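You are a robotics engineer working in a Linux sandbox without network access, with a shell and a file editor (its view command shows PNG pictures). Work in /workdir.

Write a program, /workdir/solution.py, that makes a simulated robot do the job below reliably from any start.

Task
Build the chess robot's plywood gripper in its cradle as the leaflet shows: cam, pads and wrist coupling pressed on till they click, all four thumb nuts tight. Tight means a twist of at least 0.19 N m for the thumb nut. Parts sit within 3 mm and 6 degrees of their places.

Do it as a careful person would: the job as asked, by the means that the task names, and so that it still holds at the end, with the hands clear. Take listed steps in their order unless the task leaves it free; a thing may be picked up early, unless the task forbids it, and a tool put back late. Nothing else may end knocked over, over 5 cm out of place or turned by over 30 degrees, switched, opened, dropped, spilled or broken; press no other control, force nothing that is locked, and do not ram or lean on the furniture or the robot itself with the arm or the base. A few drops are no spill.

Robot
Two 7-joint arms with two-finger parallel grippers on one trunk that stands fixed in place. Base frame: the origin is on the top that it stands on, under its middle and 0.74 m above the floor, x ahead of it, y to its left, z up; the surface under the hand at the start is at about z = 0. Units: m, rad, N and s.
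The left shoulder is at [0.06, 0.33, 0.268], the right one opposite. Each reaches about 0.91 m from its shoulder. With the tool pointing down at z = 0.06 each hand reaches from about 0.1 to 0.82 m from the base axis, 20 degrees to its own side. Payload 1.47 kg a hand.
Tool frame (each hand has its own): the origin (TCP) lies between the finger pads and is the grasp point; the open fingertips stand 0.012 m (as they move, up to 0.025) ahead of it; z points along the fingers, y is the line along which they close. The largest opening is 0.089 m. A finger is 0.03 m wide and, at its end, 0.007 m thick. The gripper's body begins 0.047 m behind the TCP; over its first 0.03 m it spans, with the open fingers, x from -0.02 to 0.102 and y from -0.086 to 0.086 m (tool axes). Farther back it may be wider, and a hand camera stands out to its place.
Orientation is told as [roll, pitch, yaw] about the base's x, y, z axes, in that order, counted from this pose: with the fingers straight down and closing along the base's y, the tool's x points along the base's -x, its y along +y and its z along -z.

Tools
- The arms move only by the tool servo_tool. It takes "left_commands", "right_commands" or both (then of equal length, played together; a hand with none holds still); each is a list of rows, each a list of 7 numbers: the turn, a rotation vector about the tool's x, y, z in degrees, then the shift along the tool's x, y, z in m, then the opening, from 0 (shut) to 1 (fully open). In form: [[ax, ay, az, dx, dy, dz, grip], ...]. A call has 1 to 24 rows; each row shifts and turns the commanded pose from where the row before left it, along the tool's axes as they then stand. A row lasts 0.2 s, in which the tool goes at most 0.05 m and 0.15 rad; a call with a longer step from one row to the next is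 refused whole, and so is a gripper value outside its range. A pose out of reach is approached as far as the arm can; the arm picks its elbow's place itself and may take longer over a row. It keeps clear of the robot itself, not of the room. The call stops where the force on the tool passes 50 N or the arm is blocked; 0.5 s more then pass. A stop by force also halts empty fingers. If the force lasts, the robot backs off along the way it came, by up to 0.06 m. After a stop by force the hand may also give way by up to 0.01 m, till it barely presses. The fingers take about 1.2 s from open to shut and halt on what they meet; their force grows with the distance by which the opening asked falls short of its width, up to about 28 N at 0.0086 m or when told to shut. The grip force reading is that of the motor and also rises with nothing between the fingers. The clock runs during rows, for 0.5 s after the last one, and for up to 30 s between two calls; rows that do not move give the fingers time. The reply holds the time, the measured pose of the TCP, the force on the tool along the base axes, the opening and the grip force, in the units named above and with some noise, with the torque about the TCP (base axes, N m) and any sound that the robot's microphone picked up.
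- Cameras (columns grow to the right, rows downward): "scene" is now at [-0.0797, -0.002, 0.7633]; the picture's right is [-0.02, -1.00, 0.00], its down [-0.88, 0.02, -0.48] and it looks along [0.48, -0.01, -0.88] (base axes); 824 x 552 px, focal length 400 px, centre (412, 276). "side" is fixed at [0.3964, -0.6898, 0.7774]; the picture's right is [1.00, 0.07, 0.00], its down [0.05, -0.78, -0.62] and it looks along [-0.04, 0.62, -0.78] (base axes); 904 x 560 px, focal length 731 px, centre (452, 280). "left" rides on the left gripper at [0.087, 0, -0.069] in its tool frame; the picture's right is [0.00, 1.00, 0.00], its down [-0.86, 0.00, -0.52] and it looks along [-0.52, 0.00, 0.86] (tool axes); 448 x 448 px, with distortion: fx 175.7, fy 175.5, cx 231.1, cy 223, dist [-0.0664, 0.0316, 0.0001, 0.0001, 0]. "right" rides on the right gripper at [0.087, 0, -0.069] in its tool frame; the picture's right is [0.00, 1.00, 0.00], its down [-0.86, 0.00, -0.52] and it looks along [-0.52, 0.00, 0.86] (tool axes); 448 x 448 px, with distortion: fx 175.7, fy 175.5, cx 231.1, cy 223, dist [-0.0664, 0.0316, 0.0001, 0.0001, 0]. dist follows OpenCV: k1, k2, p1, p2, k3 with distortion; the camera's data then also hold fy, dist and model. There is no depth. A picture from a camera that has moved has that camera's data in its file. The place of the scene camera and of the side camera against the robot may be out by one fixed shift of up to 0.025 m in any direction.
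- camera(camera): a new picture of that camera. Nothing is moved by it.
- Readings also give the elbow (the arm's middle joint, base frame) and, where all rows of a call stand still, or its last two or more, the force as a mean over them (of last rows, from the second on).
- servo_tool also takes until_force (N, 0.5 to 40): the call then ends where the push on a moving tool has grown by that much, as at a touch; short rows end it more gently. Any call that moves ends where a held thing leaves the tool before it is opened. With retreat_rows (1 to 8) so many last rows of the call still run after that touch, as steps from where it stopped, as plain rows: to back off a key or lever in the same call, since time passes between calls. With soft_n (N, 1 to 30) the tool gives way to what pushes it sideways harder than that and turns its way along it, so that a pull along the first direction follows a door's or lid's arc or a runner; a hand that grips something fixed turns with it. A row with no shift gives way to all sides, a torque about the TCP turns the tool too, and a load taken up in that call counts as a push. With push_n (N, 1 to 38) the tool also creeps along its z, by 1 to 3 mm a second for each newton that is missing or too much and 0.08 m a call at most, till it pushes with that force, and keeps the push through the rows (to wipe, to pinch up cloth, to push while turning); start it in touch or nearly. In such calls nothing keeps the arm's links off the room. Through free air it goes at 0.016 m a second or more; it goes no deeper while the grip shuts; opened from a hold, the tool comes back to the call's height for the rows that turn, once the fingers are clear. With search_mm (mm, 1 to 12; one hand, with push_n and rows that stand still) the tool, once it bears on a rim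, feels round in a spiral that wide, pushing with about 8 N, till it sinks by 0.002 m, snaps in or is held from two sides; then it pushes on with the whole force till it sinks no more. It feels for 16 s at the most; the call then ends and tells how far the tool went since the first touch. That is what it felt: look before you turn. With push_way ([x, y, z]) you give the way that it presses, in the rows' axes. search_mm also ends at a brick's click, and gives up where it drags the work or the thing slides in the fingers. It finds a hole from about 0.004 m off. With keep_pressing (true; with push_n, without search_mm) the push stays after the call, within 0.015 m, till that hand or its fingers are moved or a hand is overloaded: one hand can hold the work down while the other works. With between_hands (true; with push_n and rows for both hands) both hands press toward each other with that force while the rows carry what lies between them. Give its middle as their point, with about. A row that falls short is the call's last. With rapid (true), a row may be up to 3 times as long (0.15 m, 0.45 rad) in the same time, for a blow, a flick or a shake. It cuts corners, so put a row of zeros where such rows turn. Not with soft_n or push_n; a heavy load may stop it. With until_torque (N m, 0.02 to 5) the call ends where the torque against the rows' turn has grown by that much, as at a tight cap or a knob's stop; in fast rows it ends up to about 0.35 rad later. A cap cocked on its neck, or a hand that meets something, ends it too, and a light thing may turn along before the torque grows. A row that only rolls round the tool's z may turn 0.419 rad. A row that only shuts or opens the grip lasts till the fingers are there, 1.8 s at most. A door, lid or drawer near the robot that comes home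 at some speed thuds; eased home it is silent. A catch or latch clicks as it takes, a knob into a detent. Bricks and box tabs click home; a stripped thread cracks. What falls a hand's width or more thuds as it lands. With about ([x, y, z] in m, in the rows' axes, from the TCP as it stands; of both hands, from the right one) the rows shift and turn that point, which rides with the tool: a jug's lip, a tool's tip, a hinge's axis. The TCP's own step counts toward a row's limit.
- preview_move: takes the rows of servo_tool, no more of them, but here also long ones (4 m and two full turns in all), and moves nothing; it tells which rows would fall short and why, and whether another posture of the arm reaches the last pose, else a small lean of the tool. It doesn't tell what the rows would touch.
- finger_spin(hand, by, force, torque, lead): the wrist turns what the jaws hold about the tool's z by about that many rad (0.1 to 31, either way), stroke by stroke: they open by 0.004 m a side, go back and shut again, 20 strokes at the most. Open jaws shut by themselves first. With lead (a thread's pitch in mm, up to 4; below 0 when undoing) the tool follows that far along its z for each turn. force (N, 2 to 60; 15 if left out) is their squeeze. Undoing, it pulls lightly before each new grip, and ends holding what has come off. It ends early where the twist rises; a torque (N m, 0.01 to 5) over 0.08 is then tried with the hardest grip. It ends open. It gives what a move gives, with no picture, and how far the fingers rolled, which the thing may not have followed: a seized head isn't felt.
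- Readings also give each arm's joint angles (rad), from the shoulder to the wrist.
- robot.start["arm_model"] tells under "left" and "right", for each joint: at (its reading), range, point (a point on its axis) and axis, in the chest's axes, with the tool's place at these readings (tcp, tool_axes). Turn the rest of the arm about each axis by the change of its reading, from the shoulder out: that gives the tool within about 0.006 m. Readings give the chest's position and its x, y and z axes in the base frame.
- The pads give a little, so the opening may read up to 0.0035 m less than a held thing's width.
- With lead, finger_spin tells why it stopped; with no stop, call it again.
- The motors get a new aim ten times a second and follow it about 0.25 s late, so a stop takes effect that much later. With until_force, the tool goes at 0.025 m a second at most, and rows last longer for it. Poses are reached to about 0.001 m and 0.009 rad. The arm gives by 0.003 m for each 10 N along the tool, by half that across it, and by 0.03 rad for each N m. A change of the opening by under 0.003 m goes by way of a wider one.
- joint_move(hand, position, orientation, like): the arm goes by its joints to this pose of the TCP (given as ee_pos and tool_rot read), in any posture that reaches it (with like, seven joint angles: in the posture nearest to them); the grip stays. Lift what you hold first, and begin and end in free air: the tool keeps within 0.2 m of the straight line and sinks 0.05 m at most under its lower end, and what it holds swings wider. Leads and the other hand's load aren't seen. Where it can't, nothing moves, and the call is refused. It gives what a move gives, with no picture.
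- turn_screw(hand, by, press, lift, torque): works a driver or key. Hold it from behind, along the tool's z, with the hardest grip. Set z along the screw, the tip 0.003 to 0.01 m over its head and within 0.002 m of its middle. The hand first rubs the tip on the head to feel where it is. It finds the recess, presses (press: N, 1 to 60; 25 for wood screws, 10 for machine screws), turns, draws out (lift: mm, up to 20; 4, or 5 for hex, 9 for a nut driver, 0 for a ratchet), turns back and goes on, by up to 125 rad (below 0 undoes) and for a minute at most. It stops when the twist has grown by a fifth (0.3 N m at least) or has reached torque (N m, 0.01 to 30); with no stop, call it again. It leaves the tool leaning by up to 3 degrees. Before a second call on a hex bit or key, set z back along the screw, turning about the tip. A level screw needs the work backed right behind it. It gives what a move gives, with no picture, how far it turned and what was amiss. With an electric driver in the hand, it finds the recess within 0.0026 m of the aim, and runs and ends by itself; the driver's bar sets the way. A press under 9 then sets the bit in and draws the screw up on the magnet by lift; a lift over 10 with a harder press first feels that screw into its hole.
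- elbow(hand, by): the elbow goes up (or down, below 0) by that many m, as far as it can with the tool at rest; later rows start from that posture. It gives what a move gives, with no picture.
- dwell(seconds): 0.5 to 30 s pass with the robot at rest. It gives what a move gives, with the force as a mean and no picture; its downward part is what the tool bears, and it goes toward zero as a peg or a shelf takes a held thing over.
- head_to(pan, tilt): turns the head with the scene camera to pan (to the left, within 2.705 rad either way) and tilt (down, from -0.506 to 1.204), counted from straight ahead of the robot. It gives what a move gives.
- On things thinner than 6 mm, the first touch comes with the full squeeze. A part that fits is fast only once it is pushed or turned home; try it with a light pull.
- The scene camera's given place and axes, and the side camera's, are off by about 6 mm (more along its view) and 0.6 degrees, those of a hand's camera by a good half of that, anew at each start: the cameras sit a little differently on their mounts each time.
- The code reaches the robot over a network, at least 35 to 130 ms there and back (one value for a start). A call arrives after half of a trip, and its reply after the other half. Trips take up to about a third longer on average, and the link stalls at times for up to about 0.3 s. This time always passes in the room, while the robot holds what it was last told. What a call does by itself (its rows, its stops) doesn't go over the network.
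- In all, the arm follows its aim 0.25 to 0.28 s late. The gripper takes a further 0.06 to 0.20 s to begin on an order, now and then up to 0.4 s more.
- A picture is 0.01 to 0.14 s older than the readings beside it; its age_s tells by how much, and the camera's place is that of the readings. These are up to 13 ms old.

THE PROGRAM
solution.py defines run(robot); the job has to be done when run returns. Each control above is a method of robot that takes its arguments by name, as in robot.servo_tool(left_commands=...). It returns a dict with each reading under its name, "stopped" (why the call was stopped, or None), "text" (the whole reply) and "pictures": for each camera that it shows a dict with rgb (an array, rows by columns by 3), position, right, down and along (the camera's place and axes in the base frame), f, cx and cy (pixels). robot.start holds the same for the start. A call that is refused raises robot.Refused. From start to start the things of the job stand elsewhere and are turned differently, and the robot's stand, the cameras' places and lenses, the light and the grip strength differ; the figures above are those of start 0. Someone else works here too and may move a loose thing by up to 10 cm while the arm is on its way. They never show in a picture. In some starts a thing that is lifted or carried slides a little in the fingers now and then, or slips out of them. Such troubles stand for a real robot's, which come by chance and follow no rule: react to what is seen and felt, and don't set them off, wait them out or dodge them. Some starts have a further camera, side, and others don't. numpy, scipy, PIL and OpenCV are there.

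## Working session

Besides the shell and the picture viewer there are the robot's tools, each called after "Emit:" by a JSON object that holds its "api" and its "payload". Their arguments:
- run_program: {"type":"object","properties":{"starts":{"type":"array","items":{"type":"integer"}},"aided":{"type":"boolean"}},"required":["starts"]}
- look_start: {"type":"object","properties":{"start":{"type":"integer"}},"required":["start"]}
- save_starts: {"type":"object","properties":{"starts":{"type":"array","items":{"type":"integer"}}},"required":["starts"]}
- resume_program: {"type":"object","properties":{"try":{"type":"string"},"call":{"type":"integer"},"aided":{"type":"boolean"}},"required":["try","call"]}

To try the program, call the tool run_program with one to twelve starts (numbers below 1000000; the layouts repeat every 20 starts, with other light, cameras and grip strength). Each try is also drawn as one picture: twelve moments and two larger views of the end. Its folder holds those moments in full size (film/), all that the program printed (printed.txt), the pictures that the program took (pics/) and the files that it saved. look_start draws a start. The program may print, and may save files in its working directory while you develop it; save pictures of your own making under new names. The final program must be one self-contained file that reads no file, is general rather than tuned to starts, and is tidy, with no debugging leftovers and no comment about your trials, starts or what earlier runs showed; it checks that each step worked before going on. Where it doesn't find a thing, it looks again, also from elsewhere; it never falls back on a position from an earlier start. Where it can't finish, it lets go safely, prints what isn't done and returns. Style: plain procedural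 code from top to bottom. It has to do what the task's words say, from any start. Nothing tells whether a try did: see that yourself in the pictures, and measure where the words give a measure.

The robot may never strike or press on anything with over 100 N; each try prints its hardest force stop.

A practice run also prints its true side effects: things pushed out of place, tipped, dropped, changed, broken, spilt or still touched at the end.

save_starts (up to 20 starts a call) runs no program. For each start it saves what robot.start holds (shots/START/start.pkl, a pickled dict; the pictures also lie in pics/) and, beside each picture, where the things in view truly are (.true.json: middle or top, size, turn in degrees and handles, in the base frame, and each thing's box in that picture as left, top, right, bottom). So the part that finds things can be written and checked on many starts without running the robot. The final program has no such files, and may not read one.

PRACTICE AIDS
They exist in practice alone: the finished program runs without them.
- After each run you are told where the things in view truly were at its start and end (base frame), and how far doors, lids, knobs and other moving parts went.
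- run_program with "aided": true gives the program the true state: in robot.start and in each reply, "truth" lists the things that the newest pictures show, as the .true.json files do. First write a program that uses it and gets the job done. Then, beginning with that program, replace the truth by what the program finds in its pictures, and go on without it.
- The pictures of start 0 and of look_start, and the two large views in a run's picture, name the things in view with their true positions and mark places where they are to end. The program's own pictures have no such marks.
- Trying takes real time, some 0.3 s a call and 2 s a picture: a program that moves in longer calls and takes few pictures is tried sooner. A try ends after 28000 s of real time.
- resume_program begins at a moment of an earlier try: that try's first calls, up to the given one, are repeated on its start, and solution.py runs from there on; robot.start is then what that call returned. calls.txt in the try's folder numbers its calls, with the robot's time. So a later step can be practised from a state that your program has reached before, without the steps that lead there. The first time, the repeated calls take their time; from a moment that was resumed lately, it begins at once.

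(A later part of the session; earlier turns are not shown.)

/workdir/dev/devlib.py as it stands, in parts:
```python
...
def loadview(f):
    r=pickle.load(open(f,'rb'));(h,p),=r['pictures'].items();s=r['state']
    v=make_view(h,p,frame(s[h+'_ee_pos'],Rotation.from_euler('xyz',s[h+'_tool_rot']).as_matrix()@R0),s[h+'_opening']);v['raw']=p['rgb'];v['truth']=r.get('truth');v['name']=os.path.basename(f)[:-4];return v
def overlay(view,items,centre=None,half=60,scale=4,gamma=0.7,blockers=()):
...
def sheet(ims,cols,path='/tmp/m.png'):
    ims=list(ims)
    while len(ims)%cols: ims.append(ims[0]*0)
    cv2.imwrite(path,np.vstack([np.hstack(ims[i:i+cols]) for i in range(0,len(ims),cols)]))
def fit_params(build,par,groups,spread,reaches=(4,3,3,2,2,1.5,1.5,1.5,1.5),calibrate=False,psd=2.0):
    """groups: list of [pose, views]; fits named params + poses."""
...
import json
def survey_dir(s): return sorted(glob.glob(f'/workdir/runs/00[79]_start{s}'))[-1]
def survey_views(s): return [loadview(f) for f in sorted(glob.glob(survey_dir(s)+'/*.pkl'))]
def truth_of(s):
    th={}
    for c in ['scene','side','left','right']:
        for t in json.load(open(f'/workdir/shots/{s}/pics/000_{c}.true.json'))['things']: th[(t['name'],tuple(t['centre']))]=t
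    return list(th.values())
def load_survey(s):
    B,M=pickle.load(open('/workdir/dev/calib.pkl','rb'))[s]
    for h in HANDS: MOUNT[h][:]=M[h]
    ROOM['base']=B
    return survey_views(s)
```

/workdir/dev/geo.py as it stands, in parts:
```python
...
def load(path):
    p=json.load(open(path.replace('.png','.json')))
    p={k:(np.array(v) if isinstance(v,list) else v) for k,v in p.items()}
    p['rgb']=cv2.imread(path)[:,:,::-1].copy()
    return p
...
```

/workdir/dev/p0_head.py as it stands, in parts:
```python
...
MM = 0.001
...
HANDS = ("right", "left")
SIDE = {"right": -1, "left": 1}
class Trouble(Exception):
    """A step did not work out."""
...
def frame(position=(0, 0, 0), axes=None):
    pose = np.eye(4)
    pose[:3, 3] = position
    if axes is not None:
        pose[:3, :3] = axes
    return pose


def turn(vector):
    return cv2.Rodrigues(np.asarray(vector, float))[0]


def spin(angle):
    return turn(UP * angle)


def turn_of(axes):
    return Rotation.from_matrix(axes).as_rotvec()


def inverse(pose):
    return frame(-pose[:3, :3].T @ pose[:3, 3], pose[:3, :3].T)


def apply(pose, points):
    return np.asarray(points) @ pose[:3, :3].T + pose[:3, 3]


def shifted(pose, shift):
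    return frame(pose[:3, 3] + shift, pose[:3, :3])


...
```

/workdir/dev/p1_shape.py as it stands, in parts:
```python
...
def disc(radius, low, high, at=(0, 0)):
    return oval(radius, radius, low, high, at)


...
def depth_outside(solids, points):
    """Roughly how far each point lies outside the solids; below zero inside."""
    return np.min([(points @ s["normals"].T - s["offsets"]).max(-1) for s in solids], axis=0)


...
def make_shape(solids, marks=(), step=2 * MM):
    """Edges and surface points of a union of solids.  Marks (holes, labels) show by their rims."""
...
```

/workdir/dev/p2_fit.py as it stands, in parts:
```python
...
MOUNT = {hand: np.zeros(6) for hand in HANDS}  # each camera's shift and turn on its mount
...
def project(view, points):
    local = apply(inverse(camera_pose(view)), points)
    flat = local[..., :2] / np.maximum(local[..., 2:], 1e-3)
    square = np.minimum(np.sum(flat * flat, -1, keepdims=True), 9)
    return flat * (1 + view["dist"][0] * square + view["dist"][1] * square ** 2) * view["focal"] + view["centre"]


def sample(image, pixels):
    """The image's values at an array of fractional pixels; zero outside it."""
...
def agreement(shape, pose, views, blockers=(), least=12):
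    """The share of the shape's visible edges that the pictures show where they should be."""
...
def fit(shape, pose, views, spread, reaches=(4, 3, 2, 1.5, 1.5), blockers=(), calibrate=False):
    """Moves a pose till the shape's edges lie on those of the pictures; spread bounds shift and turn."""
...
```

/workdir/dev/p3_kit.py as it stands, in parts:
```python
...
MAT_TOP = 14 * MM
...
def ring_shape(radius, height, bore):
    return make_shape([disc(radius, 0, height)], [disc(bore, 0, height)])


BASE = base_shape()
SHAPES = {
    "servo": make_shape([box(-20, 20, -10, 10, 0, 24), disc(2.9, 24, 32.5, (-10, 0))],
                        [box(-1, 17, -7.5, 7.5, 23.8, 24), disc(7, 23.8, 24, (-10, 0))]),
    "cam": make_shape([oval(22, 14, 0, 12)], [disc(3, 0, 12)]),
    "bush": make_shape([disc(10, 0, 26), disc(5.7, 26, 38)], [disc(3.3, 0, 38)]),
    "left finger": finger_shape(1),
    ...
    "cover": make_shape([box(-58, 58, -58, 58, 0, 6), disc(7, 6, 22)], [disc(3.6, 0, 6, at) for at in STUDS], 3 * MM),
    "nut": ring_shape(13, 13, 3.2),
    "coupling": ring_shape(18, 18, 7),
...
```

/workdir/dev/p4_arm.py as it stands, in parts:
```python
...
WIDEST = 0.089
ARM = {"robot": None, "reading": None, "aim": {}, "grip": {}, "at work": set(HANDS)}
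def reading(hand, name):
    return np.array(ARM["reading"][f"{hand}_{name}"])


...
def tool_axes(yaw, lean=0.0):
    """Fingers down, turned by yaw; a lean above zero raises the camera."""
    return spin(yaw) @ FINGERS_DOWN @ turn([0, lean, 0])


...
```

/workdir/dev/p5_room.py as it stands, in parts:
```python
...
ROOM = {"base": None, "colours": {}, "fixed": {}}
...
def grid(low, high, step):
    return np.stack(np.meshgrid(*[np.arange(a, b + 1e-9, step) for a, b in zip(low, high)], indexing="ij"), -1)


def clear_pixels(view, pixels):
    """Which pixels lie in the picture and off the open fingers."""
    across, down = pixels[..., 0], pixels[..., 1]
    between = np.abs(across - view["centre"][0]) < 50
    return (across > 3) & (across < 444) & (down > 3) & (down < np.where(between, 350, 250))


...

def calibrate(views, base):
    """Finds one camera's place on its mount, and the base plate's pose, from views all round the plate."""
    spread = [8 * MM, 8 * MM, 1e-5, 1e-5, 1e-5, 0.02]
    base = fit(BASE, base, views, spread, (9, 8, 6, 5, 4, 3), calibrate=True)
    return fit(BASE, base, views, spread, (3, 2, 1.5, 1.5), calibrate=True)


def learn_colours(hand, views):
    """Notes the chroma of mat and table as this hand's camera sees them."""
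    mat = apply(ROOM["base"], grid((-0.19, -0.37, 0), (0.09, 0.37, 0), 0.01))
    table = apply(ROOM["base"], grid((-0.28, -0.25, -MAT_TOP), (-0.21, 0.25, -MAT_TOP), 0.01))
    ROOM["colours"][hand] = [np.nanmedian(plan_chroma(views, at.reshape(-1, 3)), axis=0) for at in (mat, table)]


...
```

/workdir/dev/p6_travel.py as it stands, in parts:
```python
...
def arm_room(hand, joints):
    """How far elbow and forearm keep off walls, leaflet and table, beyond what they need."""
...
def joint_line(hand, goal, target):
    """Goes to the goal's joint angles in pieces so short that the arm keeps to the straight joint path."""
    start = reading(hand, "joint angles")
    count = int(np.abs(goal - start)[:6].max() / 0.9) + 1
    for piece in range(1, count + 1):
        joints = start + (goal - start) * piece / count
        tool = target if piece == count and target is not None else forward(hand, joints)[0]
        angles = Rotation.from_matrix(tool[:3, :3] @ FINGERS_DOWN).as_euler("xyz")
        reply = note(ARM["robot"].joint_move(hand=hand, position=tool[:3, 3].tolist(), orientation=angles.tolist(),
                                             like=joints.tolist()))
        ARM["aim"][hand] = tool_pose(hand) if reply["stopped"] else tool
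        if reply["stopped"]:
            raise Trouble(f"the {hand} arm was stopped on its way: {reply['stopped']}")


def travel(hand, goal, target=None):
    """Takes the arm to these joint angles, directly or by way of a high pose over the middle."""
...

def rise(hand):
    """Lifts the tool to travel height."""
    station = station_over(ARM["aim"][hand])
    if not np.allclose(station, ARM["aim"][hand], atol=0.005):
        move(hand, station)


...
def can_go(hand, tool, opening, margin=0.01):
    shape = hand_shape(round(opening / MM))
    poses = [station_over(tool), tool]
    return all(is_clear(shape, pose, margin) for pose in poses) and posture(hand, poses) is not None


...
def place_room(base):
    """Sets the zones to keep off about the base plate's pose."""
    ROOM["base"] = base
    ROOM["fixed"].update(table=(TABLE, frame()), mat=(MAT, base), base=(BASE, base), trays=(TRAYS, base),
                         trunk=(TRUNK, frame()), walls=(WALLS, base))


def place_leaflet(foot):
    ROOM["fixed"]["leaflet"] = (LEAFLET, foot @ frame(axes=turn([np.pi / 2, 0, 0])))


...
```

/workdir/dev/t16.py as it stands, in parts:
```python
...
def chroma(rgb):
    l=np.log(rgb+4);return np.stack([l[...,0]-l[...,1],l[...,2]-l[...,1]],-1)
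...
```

```bash
cd /workdir/dev
python - <<'EOF'
s=open('p6_travel.py').read()
s=s.replace('''    count = int(np.abs(goal - start)[:6].max() / 0.9) + 1
''','''    upright = min(start[3], goal[3]) < 1.6 and min(start[1], goal[1]) < -0.7
    count = int(np.abs(goal - start)[:6].max() / (0.35 if upright else 1.0)) + 1
''')
s=s.replace('''        rise(hand)
        travel(hand, max(postures, key=lambda joints: min(arm_room(hand, joints), 0)))
''','''        goal = max(postures, key=lambda joints: min(arm_room(hand, joints), 0))
        rise(hand)
        for _ in range(2):
            if np.abs(reading(hand, "joint angles") - goal).max() > 0.2:
                travel(hand, goal)
''')
open('p6_travel.py','w').write(s)
s=open('p5_room.py').read()
a=s.index('def calibrate');b=s.index('def learn_colours')
s=s[:a]+'''def calibrate(views, rough):
    """Finds one camera's place on its mount, and the base plate's pose, from views all round the plate."""
    spread = [8 * MM, 8 * MM, 1e-5, 1e-5, 1e-5, 0.02]
    for x, y in sorted(itertools.product((0, 8, -8, 16, -16), repeat=2), key=np.linalg.norm):
        MOUNT[views[0]["hand"]][:] = 0
        base = fit(BASE, shifted(rough, [x * MM, y * MM, 0]), views, spread, (9, 8, 6, 5, 4, 3), calibrate=True)
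        base = fit(BASE, base, views, spread, (3, 2, 1.5, 1.5), calibrate=True)
        if agreement(BASE, base, views) > 0.52:
            return base
    raise Trouble("the base plate is not to be made out")


'''+s[b:]
open('p5_room.py','w').write(s)
s=open('devlib.py').read()
s=s[:s.index('def survey_dir')]+'''def truth_of(s):
    th={}
    for c in ['scene','side','left','right']:
        f=f'/workdir/shots/{s%20}/pics/000_{c}.true.json'
        if os.path.exists(f):
            for t in json.load(open(f))['things']: th[(t['name'],tuple(t['centre']))]=t
    return list(th.values())
def survey_dir(s): return [d for d in sorted(glob.glob(f'/workdir/runs/0[23]?_start{s}')) if os.path.exists(d+'/survey.pk')][-1]
STARTS=[20,21,22,23,24,25,6,27,28,29,30,31,32,33,34,35,37,18,39]
def load_survey(s):
    d=survey_dir(s);o=pickle.load(open(d+'/survey.pk','rb'));V=[];cal=d+'/cal2.pk';C={}
    if os.path.exists(cal): C=pickle.load(open(cal,'rb'))
    for h in HANDS:
        c,v=[[loadview(d+'/v%03d.pkl'%n) for n in ns] for ns in o[h][2:]]
        if h not in C:
            b=calibrate(c+[v[0],v[5]],o['rough']);C[h]=(b,MOUNT[h].copy());pickle.dump(C,open(cal,'wb'));print(s,h,b[:2,3],round(agreement(BASE,b,c),2))
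        MOUNT[h][:]=C[h][1];place_room(C[h][0]);learn_colours(h,v);V+=c+v
    T={}
    for v in V:
        for t in v['truth'] or []: T[(t['name'],tuple(np.round(t['centre'],2)))]=t
    return V,list(T.values())
def pp(T): return np.r_[T[:3,3]*1000,np.degrees(turn_of(T[:3,:3]))].round(1)
'''
open('devlib.py','w').write(s)
EOF
cat > t22.py <<'EOF'
from devlib import *
import collections
for s in STARTS:
    V,T=load_survey(s);print(s,len(T),dict(collections.Counter(t['name'].split()[-1] for t in T)))
EOF
python t22.py | grep -v "right\|left" | cut -c1-200; python - <<'EOF'
import os
os.chdir('/workdir/dev')
from devlib import *
print(pickle.load(open(survey_dir(28)+'/cal2.pk','rb')))
EOF
```

```text
20 16 {'motor': 1, 'bush': 2, 'finger': 2, 'collar': 2, 'spacer': 4, 'plate': 1, 'cam': 1, 'pad': 2, 'nut': 1}
21 16 {'motor': 1, 'bush': 2, 'finger': 2, 'collar': 2, 'spacer': 4, 'plate': 1, 'cam': 1, 'pad': 2, 'nut': 1}
22 16 {'motor': 1, 'bush': 2, 'finger': 2, 'collar': 2, 'spacer': 4, 'plate': 1, 'cam': 1, 'pad': 2, 'nut': 1}
23 16 {'motor': 1, 'bush': 2, 'finger': 2, 'collar': 2, 'spacer': 4, 'plate': 1, 'cam': 1, 'pad': 2, 'nut': 1}
24 16 {'motor': 1, 'bush': 2, 'finger': 2, 'collar': 2, 'spacer': 4, 'plate': 1, 'cam': 1, 'pad': 2, 'nut': 1}
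25 16 {'motor': 1, 'bush': 2, 'finger': 2, 'collar': 2, 'spacer': 4, 'plate': 1, 'cam': 1, 'pad': 2, 'nut': 1}
6 16 {'motor': 1, 'bush': 2, 'finger': 2, 'collar': 2, 'spacer': 4, 'plate': 1, 'cam': 1, 'pad': 2, 'nut': 1}
27 16 {'motor': 1, 'bush': 2, 'finger': 2, 'collar': 2, 'spacer': 4, 'plate': 1, 'cam': 1, 'pad': 2, 'nut': 1}
28 16 {'motor': 1, 'bush': 2, 'finger': 2, 'collar': 2, 'spacer': 4, 'plate': 1, 'cam': 1, 'pad': 2, 'nut': 1}
29 16 {'motor': 1, 'bush': 2, 'finger': 2, 'collar': 2, 'spacer': 4, 'plate': 1, 'cam': 1, 'pad': 2, 'nut': 1}
30 16 {'motor': 1, 'bush': 2, 'finger': 2, 'collar': 2, 'spacer': 4, 'plate': 1, 'cam': 1, 'pad': 2, 'nut': 1}
31 16 {'motor': 1, 'bush': 2, 'finger': 2, 'collar': 2, 'spacer': 4, 'plate': 1, 'cam': 1, 'pad': 2, 'nut': 1}
32 16 {'motor': 1, 'bush': 2, 'finger': 2, 'collar': 2, 'spacer': 4, 'plate': 1, 'cam': 1, 'pad': 2, 'nut': 1}
33 16 {'motor': 1, 'bush': 2, 'finger': 2, 'collar': 2, 'spacer': 4, 'plate': 1, 'cam': 1, 'pad': 2, 'nut': 1}
34 16 {'motor': 1, 'bush': 2, 'finger': 2, 'collar': 2, 'spacer': 4, 'plate': 1, 'cam': 1, 'pad': 2, 'nut': 1}
35 16 {'motor': 1, 'bush': 2, 'finger': 2, 'collar': 2, 'spacer': 4, 'plate': 1, 'cam': 1, 'pad': 2, 'nut': 1}
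37 16 {'motor': 1, 'bush': 2, 'finger': 2, 'collar': 2, 'spacer': 4, 'plate': 1, 'cam': 1, 'pad': 2, 'nut': 1}
18 16 {'motor': 1, 'bush': 2, 'finger': 2, 'collar': 2, 'spacer': 4, 'plate': 1, 'cam': 1, 'pad': 2, 'nut': 1}
39 16 {'motor': 1, 'bush': 2, 'finger': 2, 'collar': 2, 'spacer': 4, 'plate': 1, 'cam': 1, 'pad': 2, 'nut': 1}
{'right': (array([[ 1.    , -0.0032, -0.    ,  0.4214],
       [ 0.0032,  1.    ,  0.    , -0.024 ],
       [ 0.    , -0.    ,  1.    ,  0.014 ],
       [ 0.    ,  0.    ,  0.    ,  1.    ]]), array([ 0.    ,  0.0026,  0.0103,  0.0041,  0.002 , -0.0074])), 'left': (array([[ 1.    , -0.0004, -0.    ,  0.4221],
       [ 0.0004,  1.    ,  0.    , -0.0241],
       [ 0.    , -0.    ,  1.    ,  0.014 ],
       [ 0.    ,  0.    ,  0.    ,  1.    ]]), array([-0.0007, -0.0036,  0.0049, -0.0043,  0.0003,  0.0015]))}
```

```bash
cd /workdir/dev; cat > t23.py <<'EOF'
from devlib import *
import collections
KIND={'motor':'servo','plate':'cover'}
S=collections.defaultdict(list);ims=[]
for s in STARTS:
    V,T=load_survey(s)
    S['mat'].append(np.r_[ROOM['colours']['left'][0]-ROOM['colours']['left'][1],0]);S['table'].append(np.r_[ROOM['colours']['left'][1],0]);S['table'].append(np.r_[ROOM['colours']['right'][1],0])
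    for t in T:
        k=t['name'].split()[-1];k=KIND.get(k,k)
        if k=='finger' or t['tilt']>5: continue
        sh=SHAPES[k];P=frame([*t['centre'][:2],t['foot_top_z'][0]],spin(np.radians(t['yaw']+90)))
        pts=grid(sh['corners'].min(0),sh['corners'].max(0),.002).reshape(-1,3);pts=apply(P,pts[depth_outside(sh['solids'],pts)<-.002])
        c=[]
        for v in V:
            px=project(v,pts);ok=clear_pixels(v,px)&(np.linalg.norm(pts-v['told'][:3,3],axis=1)<.33)
            if ok.mean()>.9:
                rgb=sample(v['rgb'],px[ok]);mat=sample(v['rgb'],project(v,P[:3,3]+.04*np.c_[np.cos(np.arange(24)),np.sin(np.arange(24)),np.zeros(24)]))
                c.append(np.r_[np.median(chroma(rgb),0)-np.mean(ROOM['colours'][v['hand']],0),np.log((np.median(rgb.mean(1))+2)/(np.median(mat.mean(1))+2))])
        if c: S[k].append(np.median(c,0))
    if s in (22,25,33,34):
        for i in (6,8,19,22): ims.append((255*(V[i]['raw'][:260,:,::-1]/255)**.7).astype(np.uint8))
for k,v in S.items(): v=np.array(v);print(k,len(v),'med',np.median(v,0).round(2),'min',v.min(0).round(2),'max',v.max(0).round(2))
sheet(ims,4)
EOF
python t23.py
```

```text
mat 19 med [-0.1  -0.35  0.  ] min [-0.11 -0.36  0.  ] max [-0.09 -0.35  0.  ]
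table 38 med [-0.25  0.08  0.  ] min [-0.32  0.02  0.  ] max [-0.18  0.13  0.  ]
servo 17 med [0.21 0.12 0.05] min [ 0.08  0.03 -0.26] max [0.26 0.31 0.42]
bush 37 med [ 0.44 -0.72 -0.22] min [ 0.36 -0.85 -0.55] max [ 0.49 -0.58  0.06]
collar 32 med [ 0.26  0.01 -0.42] min [ 0.24 -0.01 -0.65] max [ 0.26  0.03 -0.25]
spacer 70 med [ 0.03 -0.11 -0.22] min [-0.08 -0.22 -0.4 ] max [0.32 0.19 0.25]
cover 19 med [ 0.3  -0.08 -0.22] min [ 0.28 -0.12 -0.28] max [ 0.32 -0.03  0.08]
cam 17 med [ 0.29 -0.07  0.83] min [ 0.28 -0.08  0.54] max [ 0.3  -0.06  0.87]
pad 36 med [ 1.2  -0.08 -0.15] min [ 0.89 -0.14 -0.33] max [ 1.24 -0.05  0.05]
nut 18 med [ 0.26  0.01 -0.35] min [ 0.25  0.   -0.59] max [ 0.27  0.02 -0.23]
```

View /tmp/m.png

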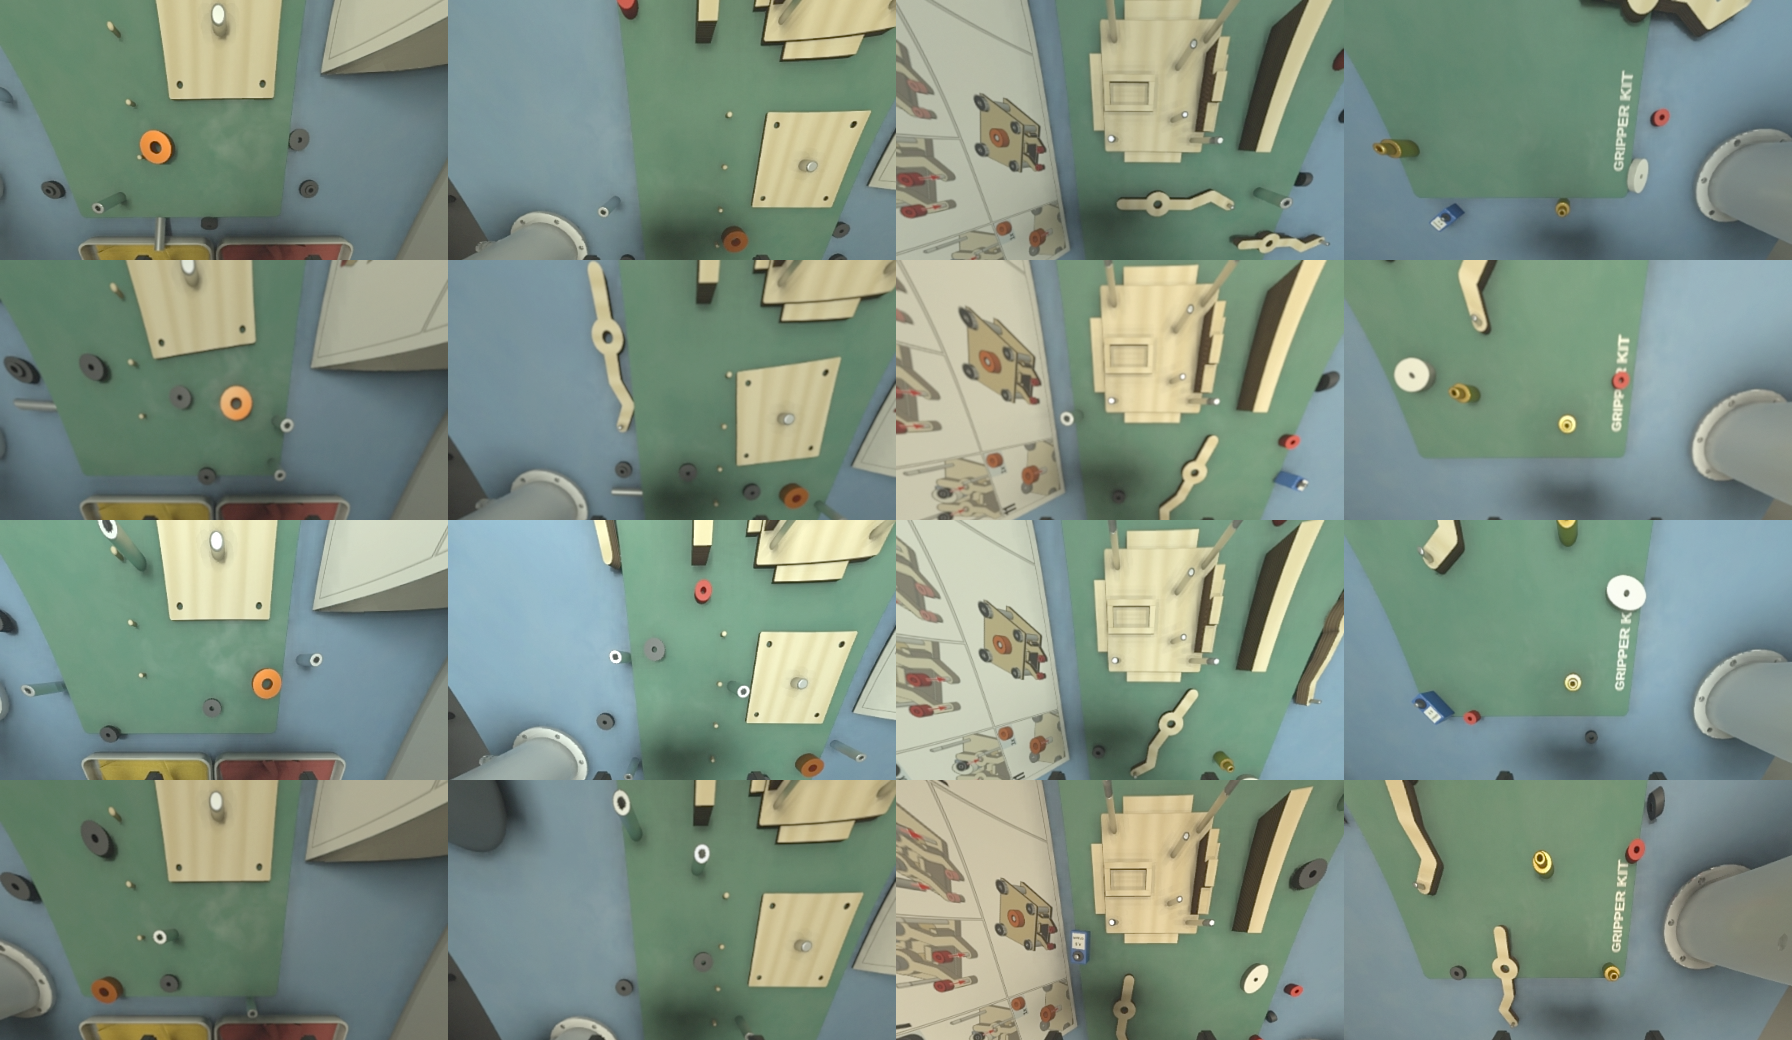

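```bash
cd /workdir/dev; cat > t24.py <<'EOF'
from devlib import *
H=np.zeros((400,400));C=np.zeros((400,400,3))
for s in (22,25,33,34,28,39):
    V,T=load_survey(s)
    for v in V:
        G=apply(ROOM['base'],grid((-.26,-.40,0),(.1,.44,0),.001)[:,:,0]);px=project(v,G);ok=clear_pixels(v,px)&(np.linalg.norm(G-v['told'][:3,3],axis=-1)<.33)
        rgb=sample(v['rgb'],px[ok]);c=chroma(rgb)-np.mean(ROOM['colours'][v['hand']],0)
        i=np.clip(((c+[1,1.8])*125).astype(int),0,399);np.add.at(H,(i[:,1],i[:,0]),1);np.add.at(C,(i[:,1],i[:,0]),rgb)
a=(np.clip(np.log(H+1)/8,0,1)*255).astype(np.uint8);a=cv2.applyColorMap(a,cv2.COLORMAP_TURBO);b=(C/(H[...,None]+1e-9))[...,::-1].astype(np.uint8)
ims=[]
for x in (a,b):
    x=cv2.resize(x,None,fx=1.6,fy=1.6,interpolation=cv2.INTER_NEAREST)
    for g in np.arange(-1.5,2.1,.5):
        cv2.line(x,(int((g+1)*200),0),(int((g+1)*200),640),(200,200,200),1);cv2.putText(x,str(g),(int((g+1)*200),12),0,.4,(255,255,255))
        cv2.line(x,(0,int((g+1.8)*200)),(640,int((g+1.8)*200)),(200,200,200),1);cv2.putText(x,str(g),(0,int((g+1.8)*200)),0,.4,(255,255,255))
    ims.append(x)
sheet(ims,2)
# nut refit on flipped nuts of start 22
V,T=load_survey(22);V=[v for v in V if v['hand']=='right']
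n=[t for t in T if 'nut' in t['name']][0];print(n)
def build(p): return make_shape([disc(p['rb'],0,p['hb']),disc(p['R'],p['hb'],p['H'])],[disc(p['r'],0,p['H'])])
W=[v for v in V if clear_pixels(v,project(v,np.array(n['centre']))) and np.linalg.norm(v['told'][:3,3]-n['centre'])<.36]
P=frame([*n['centre'][:2],.014],turn([np.pi,0,0]))
sh,par=fit_params(build,dict(rb=7,hb=3,R=13,H=14,r=3.2),[[P,W]],[3e-3,3e-3,1e-5,1e-5,1e-5,1e-5],reaches=(3,2,2,1.5,1.5,1.5))
sheet([overlay(v,[],n['centre'],half=18,scale=8) for v in W[:6]],6,'/tmp/n.png')
a=cv2.imread('/tmp/m.png');b=cv2.imread('/tmp/n.png');b=cv2.resize(b,(a.shape[1],b.shape[0]*a.shape[1]//b.shape[1]));cv2.imwrite('/tmp/m.png',np.vstack([a,b]))
EOF
python t24.py
```

```text
{'name': 'thumb nut', 'centre': [0.187, -0.362, 0.007], 'size': [0.026, 0.026, 0.013], 'yaw': -155.0, 'tilt': 180, 'foot_top_z': [0.0, 0.013]}
{'rb': 7.02, 'hb': 4.86, 'R': 12.66, 'H': 13.88, 'r': 3.0}
  pose [ 187.5039 -362.7539   14.    ] [-180.   -0.   -0.] agree 0.716
```

View /tmp/m.png

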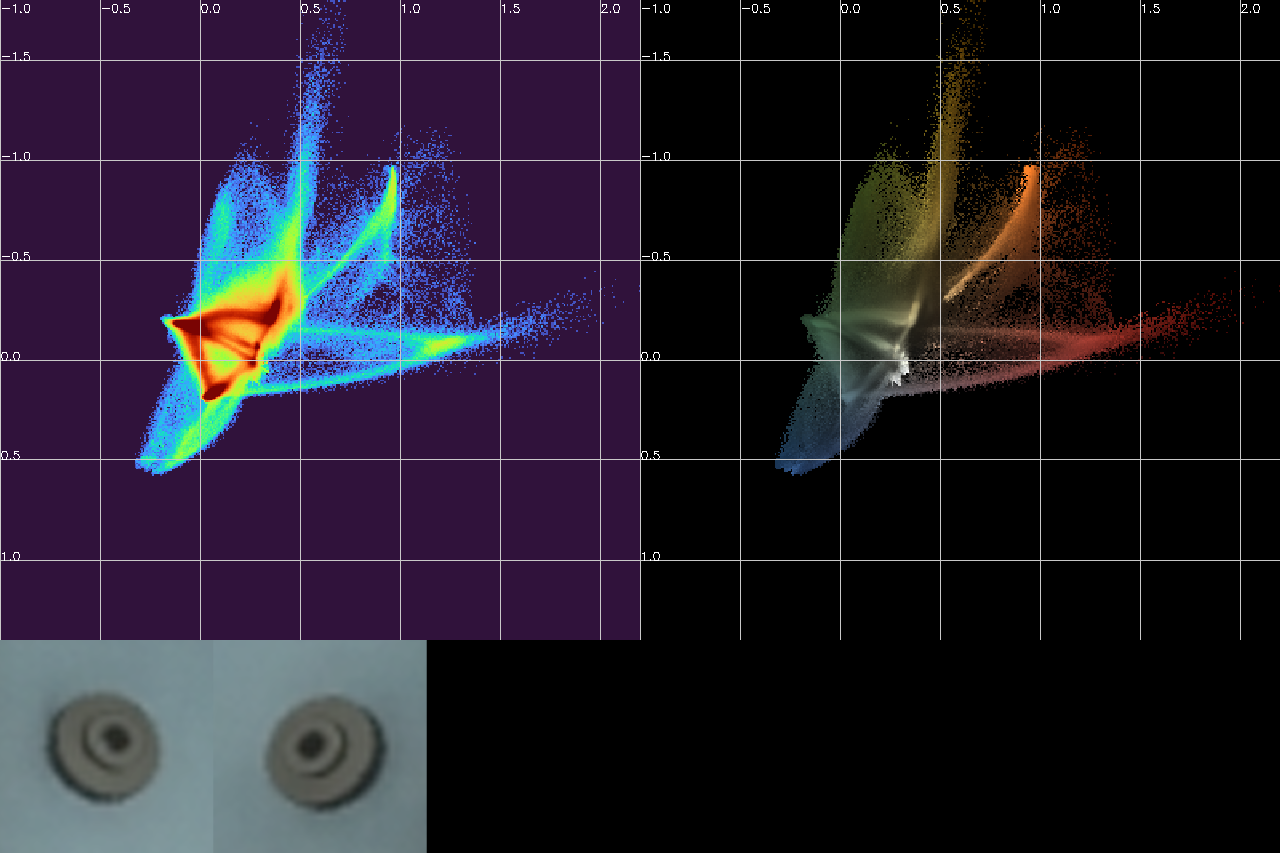

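```bash
cd /workdir/dev; python - <<'EOF'
s=open('p3_kit.py').read()
s=s.replace('"nut": ring_shape(13, 13, 3.2),','"nut": make_shape([disc(7, 0, 4), disc(12.8, 4, 13)], [disc(3.1, 0, 13)]),')
open('p3_kit.py','w').write(s)
EOF
cat > t25.py <<'EOF'
from devlib import *
import types
V,T=load_survey(22);st=pickle.load(open('/workdir/shots/2/start.pkl','rb'));ARM['robot']=types.SimpleNamespace(start=st);place_leaflet(ROOM['base']@frame([0.11,0,-MAT_TOP]))
G=apply(ROOM['base'],grid((-.27,-.42,0),(.18,.45,0),.03)[:,:,0])[::-1,::-1]
def cover(V):
    n=sum(clear_pixels(v,project(v,G))&(np.linalg.norm(G-v['told'][:3,3],axis=-1)<.36) for v in V)
    print('\n'.join(''.join('%3d'%x for x in r) for r in n[::2]))
cover(V)
CAM=inverse(V[0]['tool'])@V[0]['told']
def sim(spots):
    W=[v for i,v in enumerate(V) if i%15<4]
    for hand in HANDS:
        side=SIDE[hand];o=[]
        for x,y,yaw,lean in spots:
            tool=frame(apply(ROOM['base'],[x*MM,(side*y+15)*MM,.165]),tool_axes(np.radians(side*yaw),np.radians(lean)))
            inward=np.array([.38,0,.25])-tool[:3,3]
            for sh in (0,.06,.12,.2,.3):
                if can_go(hand,shifted(tool,inward*sh),WIDEST): W.append({**V[0],'told':shifted(tool,inward*sh)@CAM});o.append(sh);break
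            else: o.append(None)
        print(o)
    cover(W)
sim([(40,110,90,6),(40,240,90,6),(40,370,90,6),(-110,370,90,6),(-140,240,90,6),(-150,110,90,6),(-140,110,180,6),(-110,260,180,6),(-70,380,150,10),(60,340,0,0),(20,120,0,0),(30,330,-90,0),(-110,330,-110,0),(-150,90,-90,6)])
EOF
python t25.py
```

```text
  3  3  3  3  4  4  4  3  3  3  2  4  7  7  8  8  8  9  5  3  3  4  3  4  4  4  3  3  3  3
  4  5  5  5  6  6  5  3  5  7  5  6  9  8  8  8  8  9  8  7  6  5  4  4  6  6  5  4  4  4
  5  6  6  6  7  8  9 10 11 12 12 13 15 14 14 14 16 15 15 13 13 12 10 10  8  7  6  6  6  5
  5  6  6  7  8  9 10 12 13 12 13 14 17 15 15 15 16 17 16 13 14 14 13 12  9  8  7  6  6  5
  5  7  7  7  8  8 10 10 11 11 14 13 17 15 15 15 16 18 15 14 15 12 11 13  8  8  6  8  7  5
  5  6  7  7  8 10  9 10 10  9  9 11 16 15 14 14 15 16 13 11  9 10 10 11  9  8  7  6  6  5
  4  6  6  7  8  9  9  8  9  9  8  9 13 15 14 14 15 15 12  8  9 10 10  9  9  8  7  6  6  4
  2  2  2  2  3  3  4  3  4  4  4  4  6  8  9  9 10  8  4  4  4  4  4  5  4  3  2  2  2  2
[0, 0, 0, 0, 0, 0, 0, 0, 0, 0.2, 0, 0, 0, 0]
[0, 0, 0, 0, 0, 0, 0, 0, 0, 0.3, 0, 0, 0, 0]
  3  3  2  2  4  4  4  4  4  4  3  5  8  8  8  8  9 10  6  4  3  5  4  4  4  4  3  2  3  3
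  3  6  7  7  8  8  8  7  7  8  7  8 12 11 10 10 10 12 10  8  8  8  8  8  8  8  7  7  7  4
  7  8  8  9 10 11 11 13 14 13 13 15 18 17 15 15 18 18 17 14 14 16 14 13 11 10  9  8  8  7
  7  8  9 10 11 12 13 16 17 15 17 19 21 20 18 19 20 21 20 17 17 18 17 15 12 11  9  9  8  7
  7  8  9 10 11 11 12 14 15 14 17 18 22 20 19 18 19 22 20 18 17 14 15 15 12 11 10  9  8  7
  7  8  8  9 11 13 13 15 15 13 13 14 20 19 17 17 18 20 16 15 13 14 15 15 13 11  9  8  8  7
  6  7  7  7  8 11 11 10 11 11  9 10 14 16 14 14 15 16 13  9 11 11 12 11 11  8  7  7  7  6
  3  3  3  3  4  5  4  5  6  4  4  4  6  7  9  9  9  8  4  4  4  5  5  4  4  4  3  2  3  3
```

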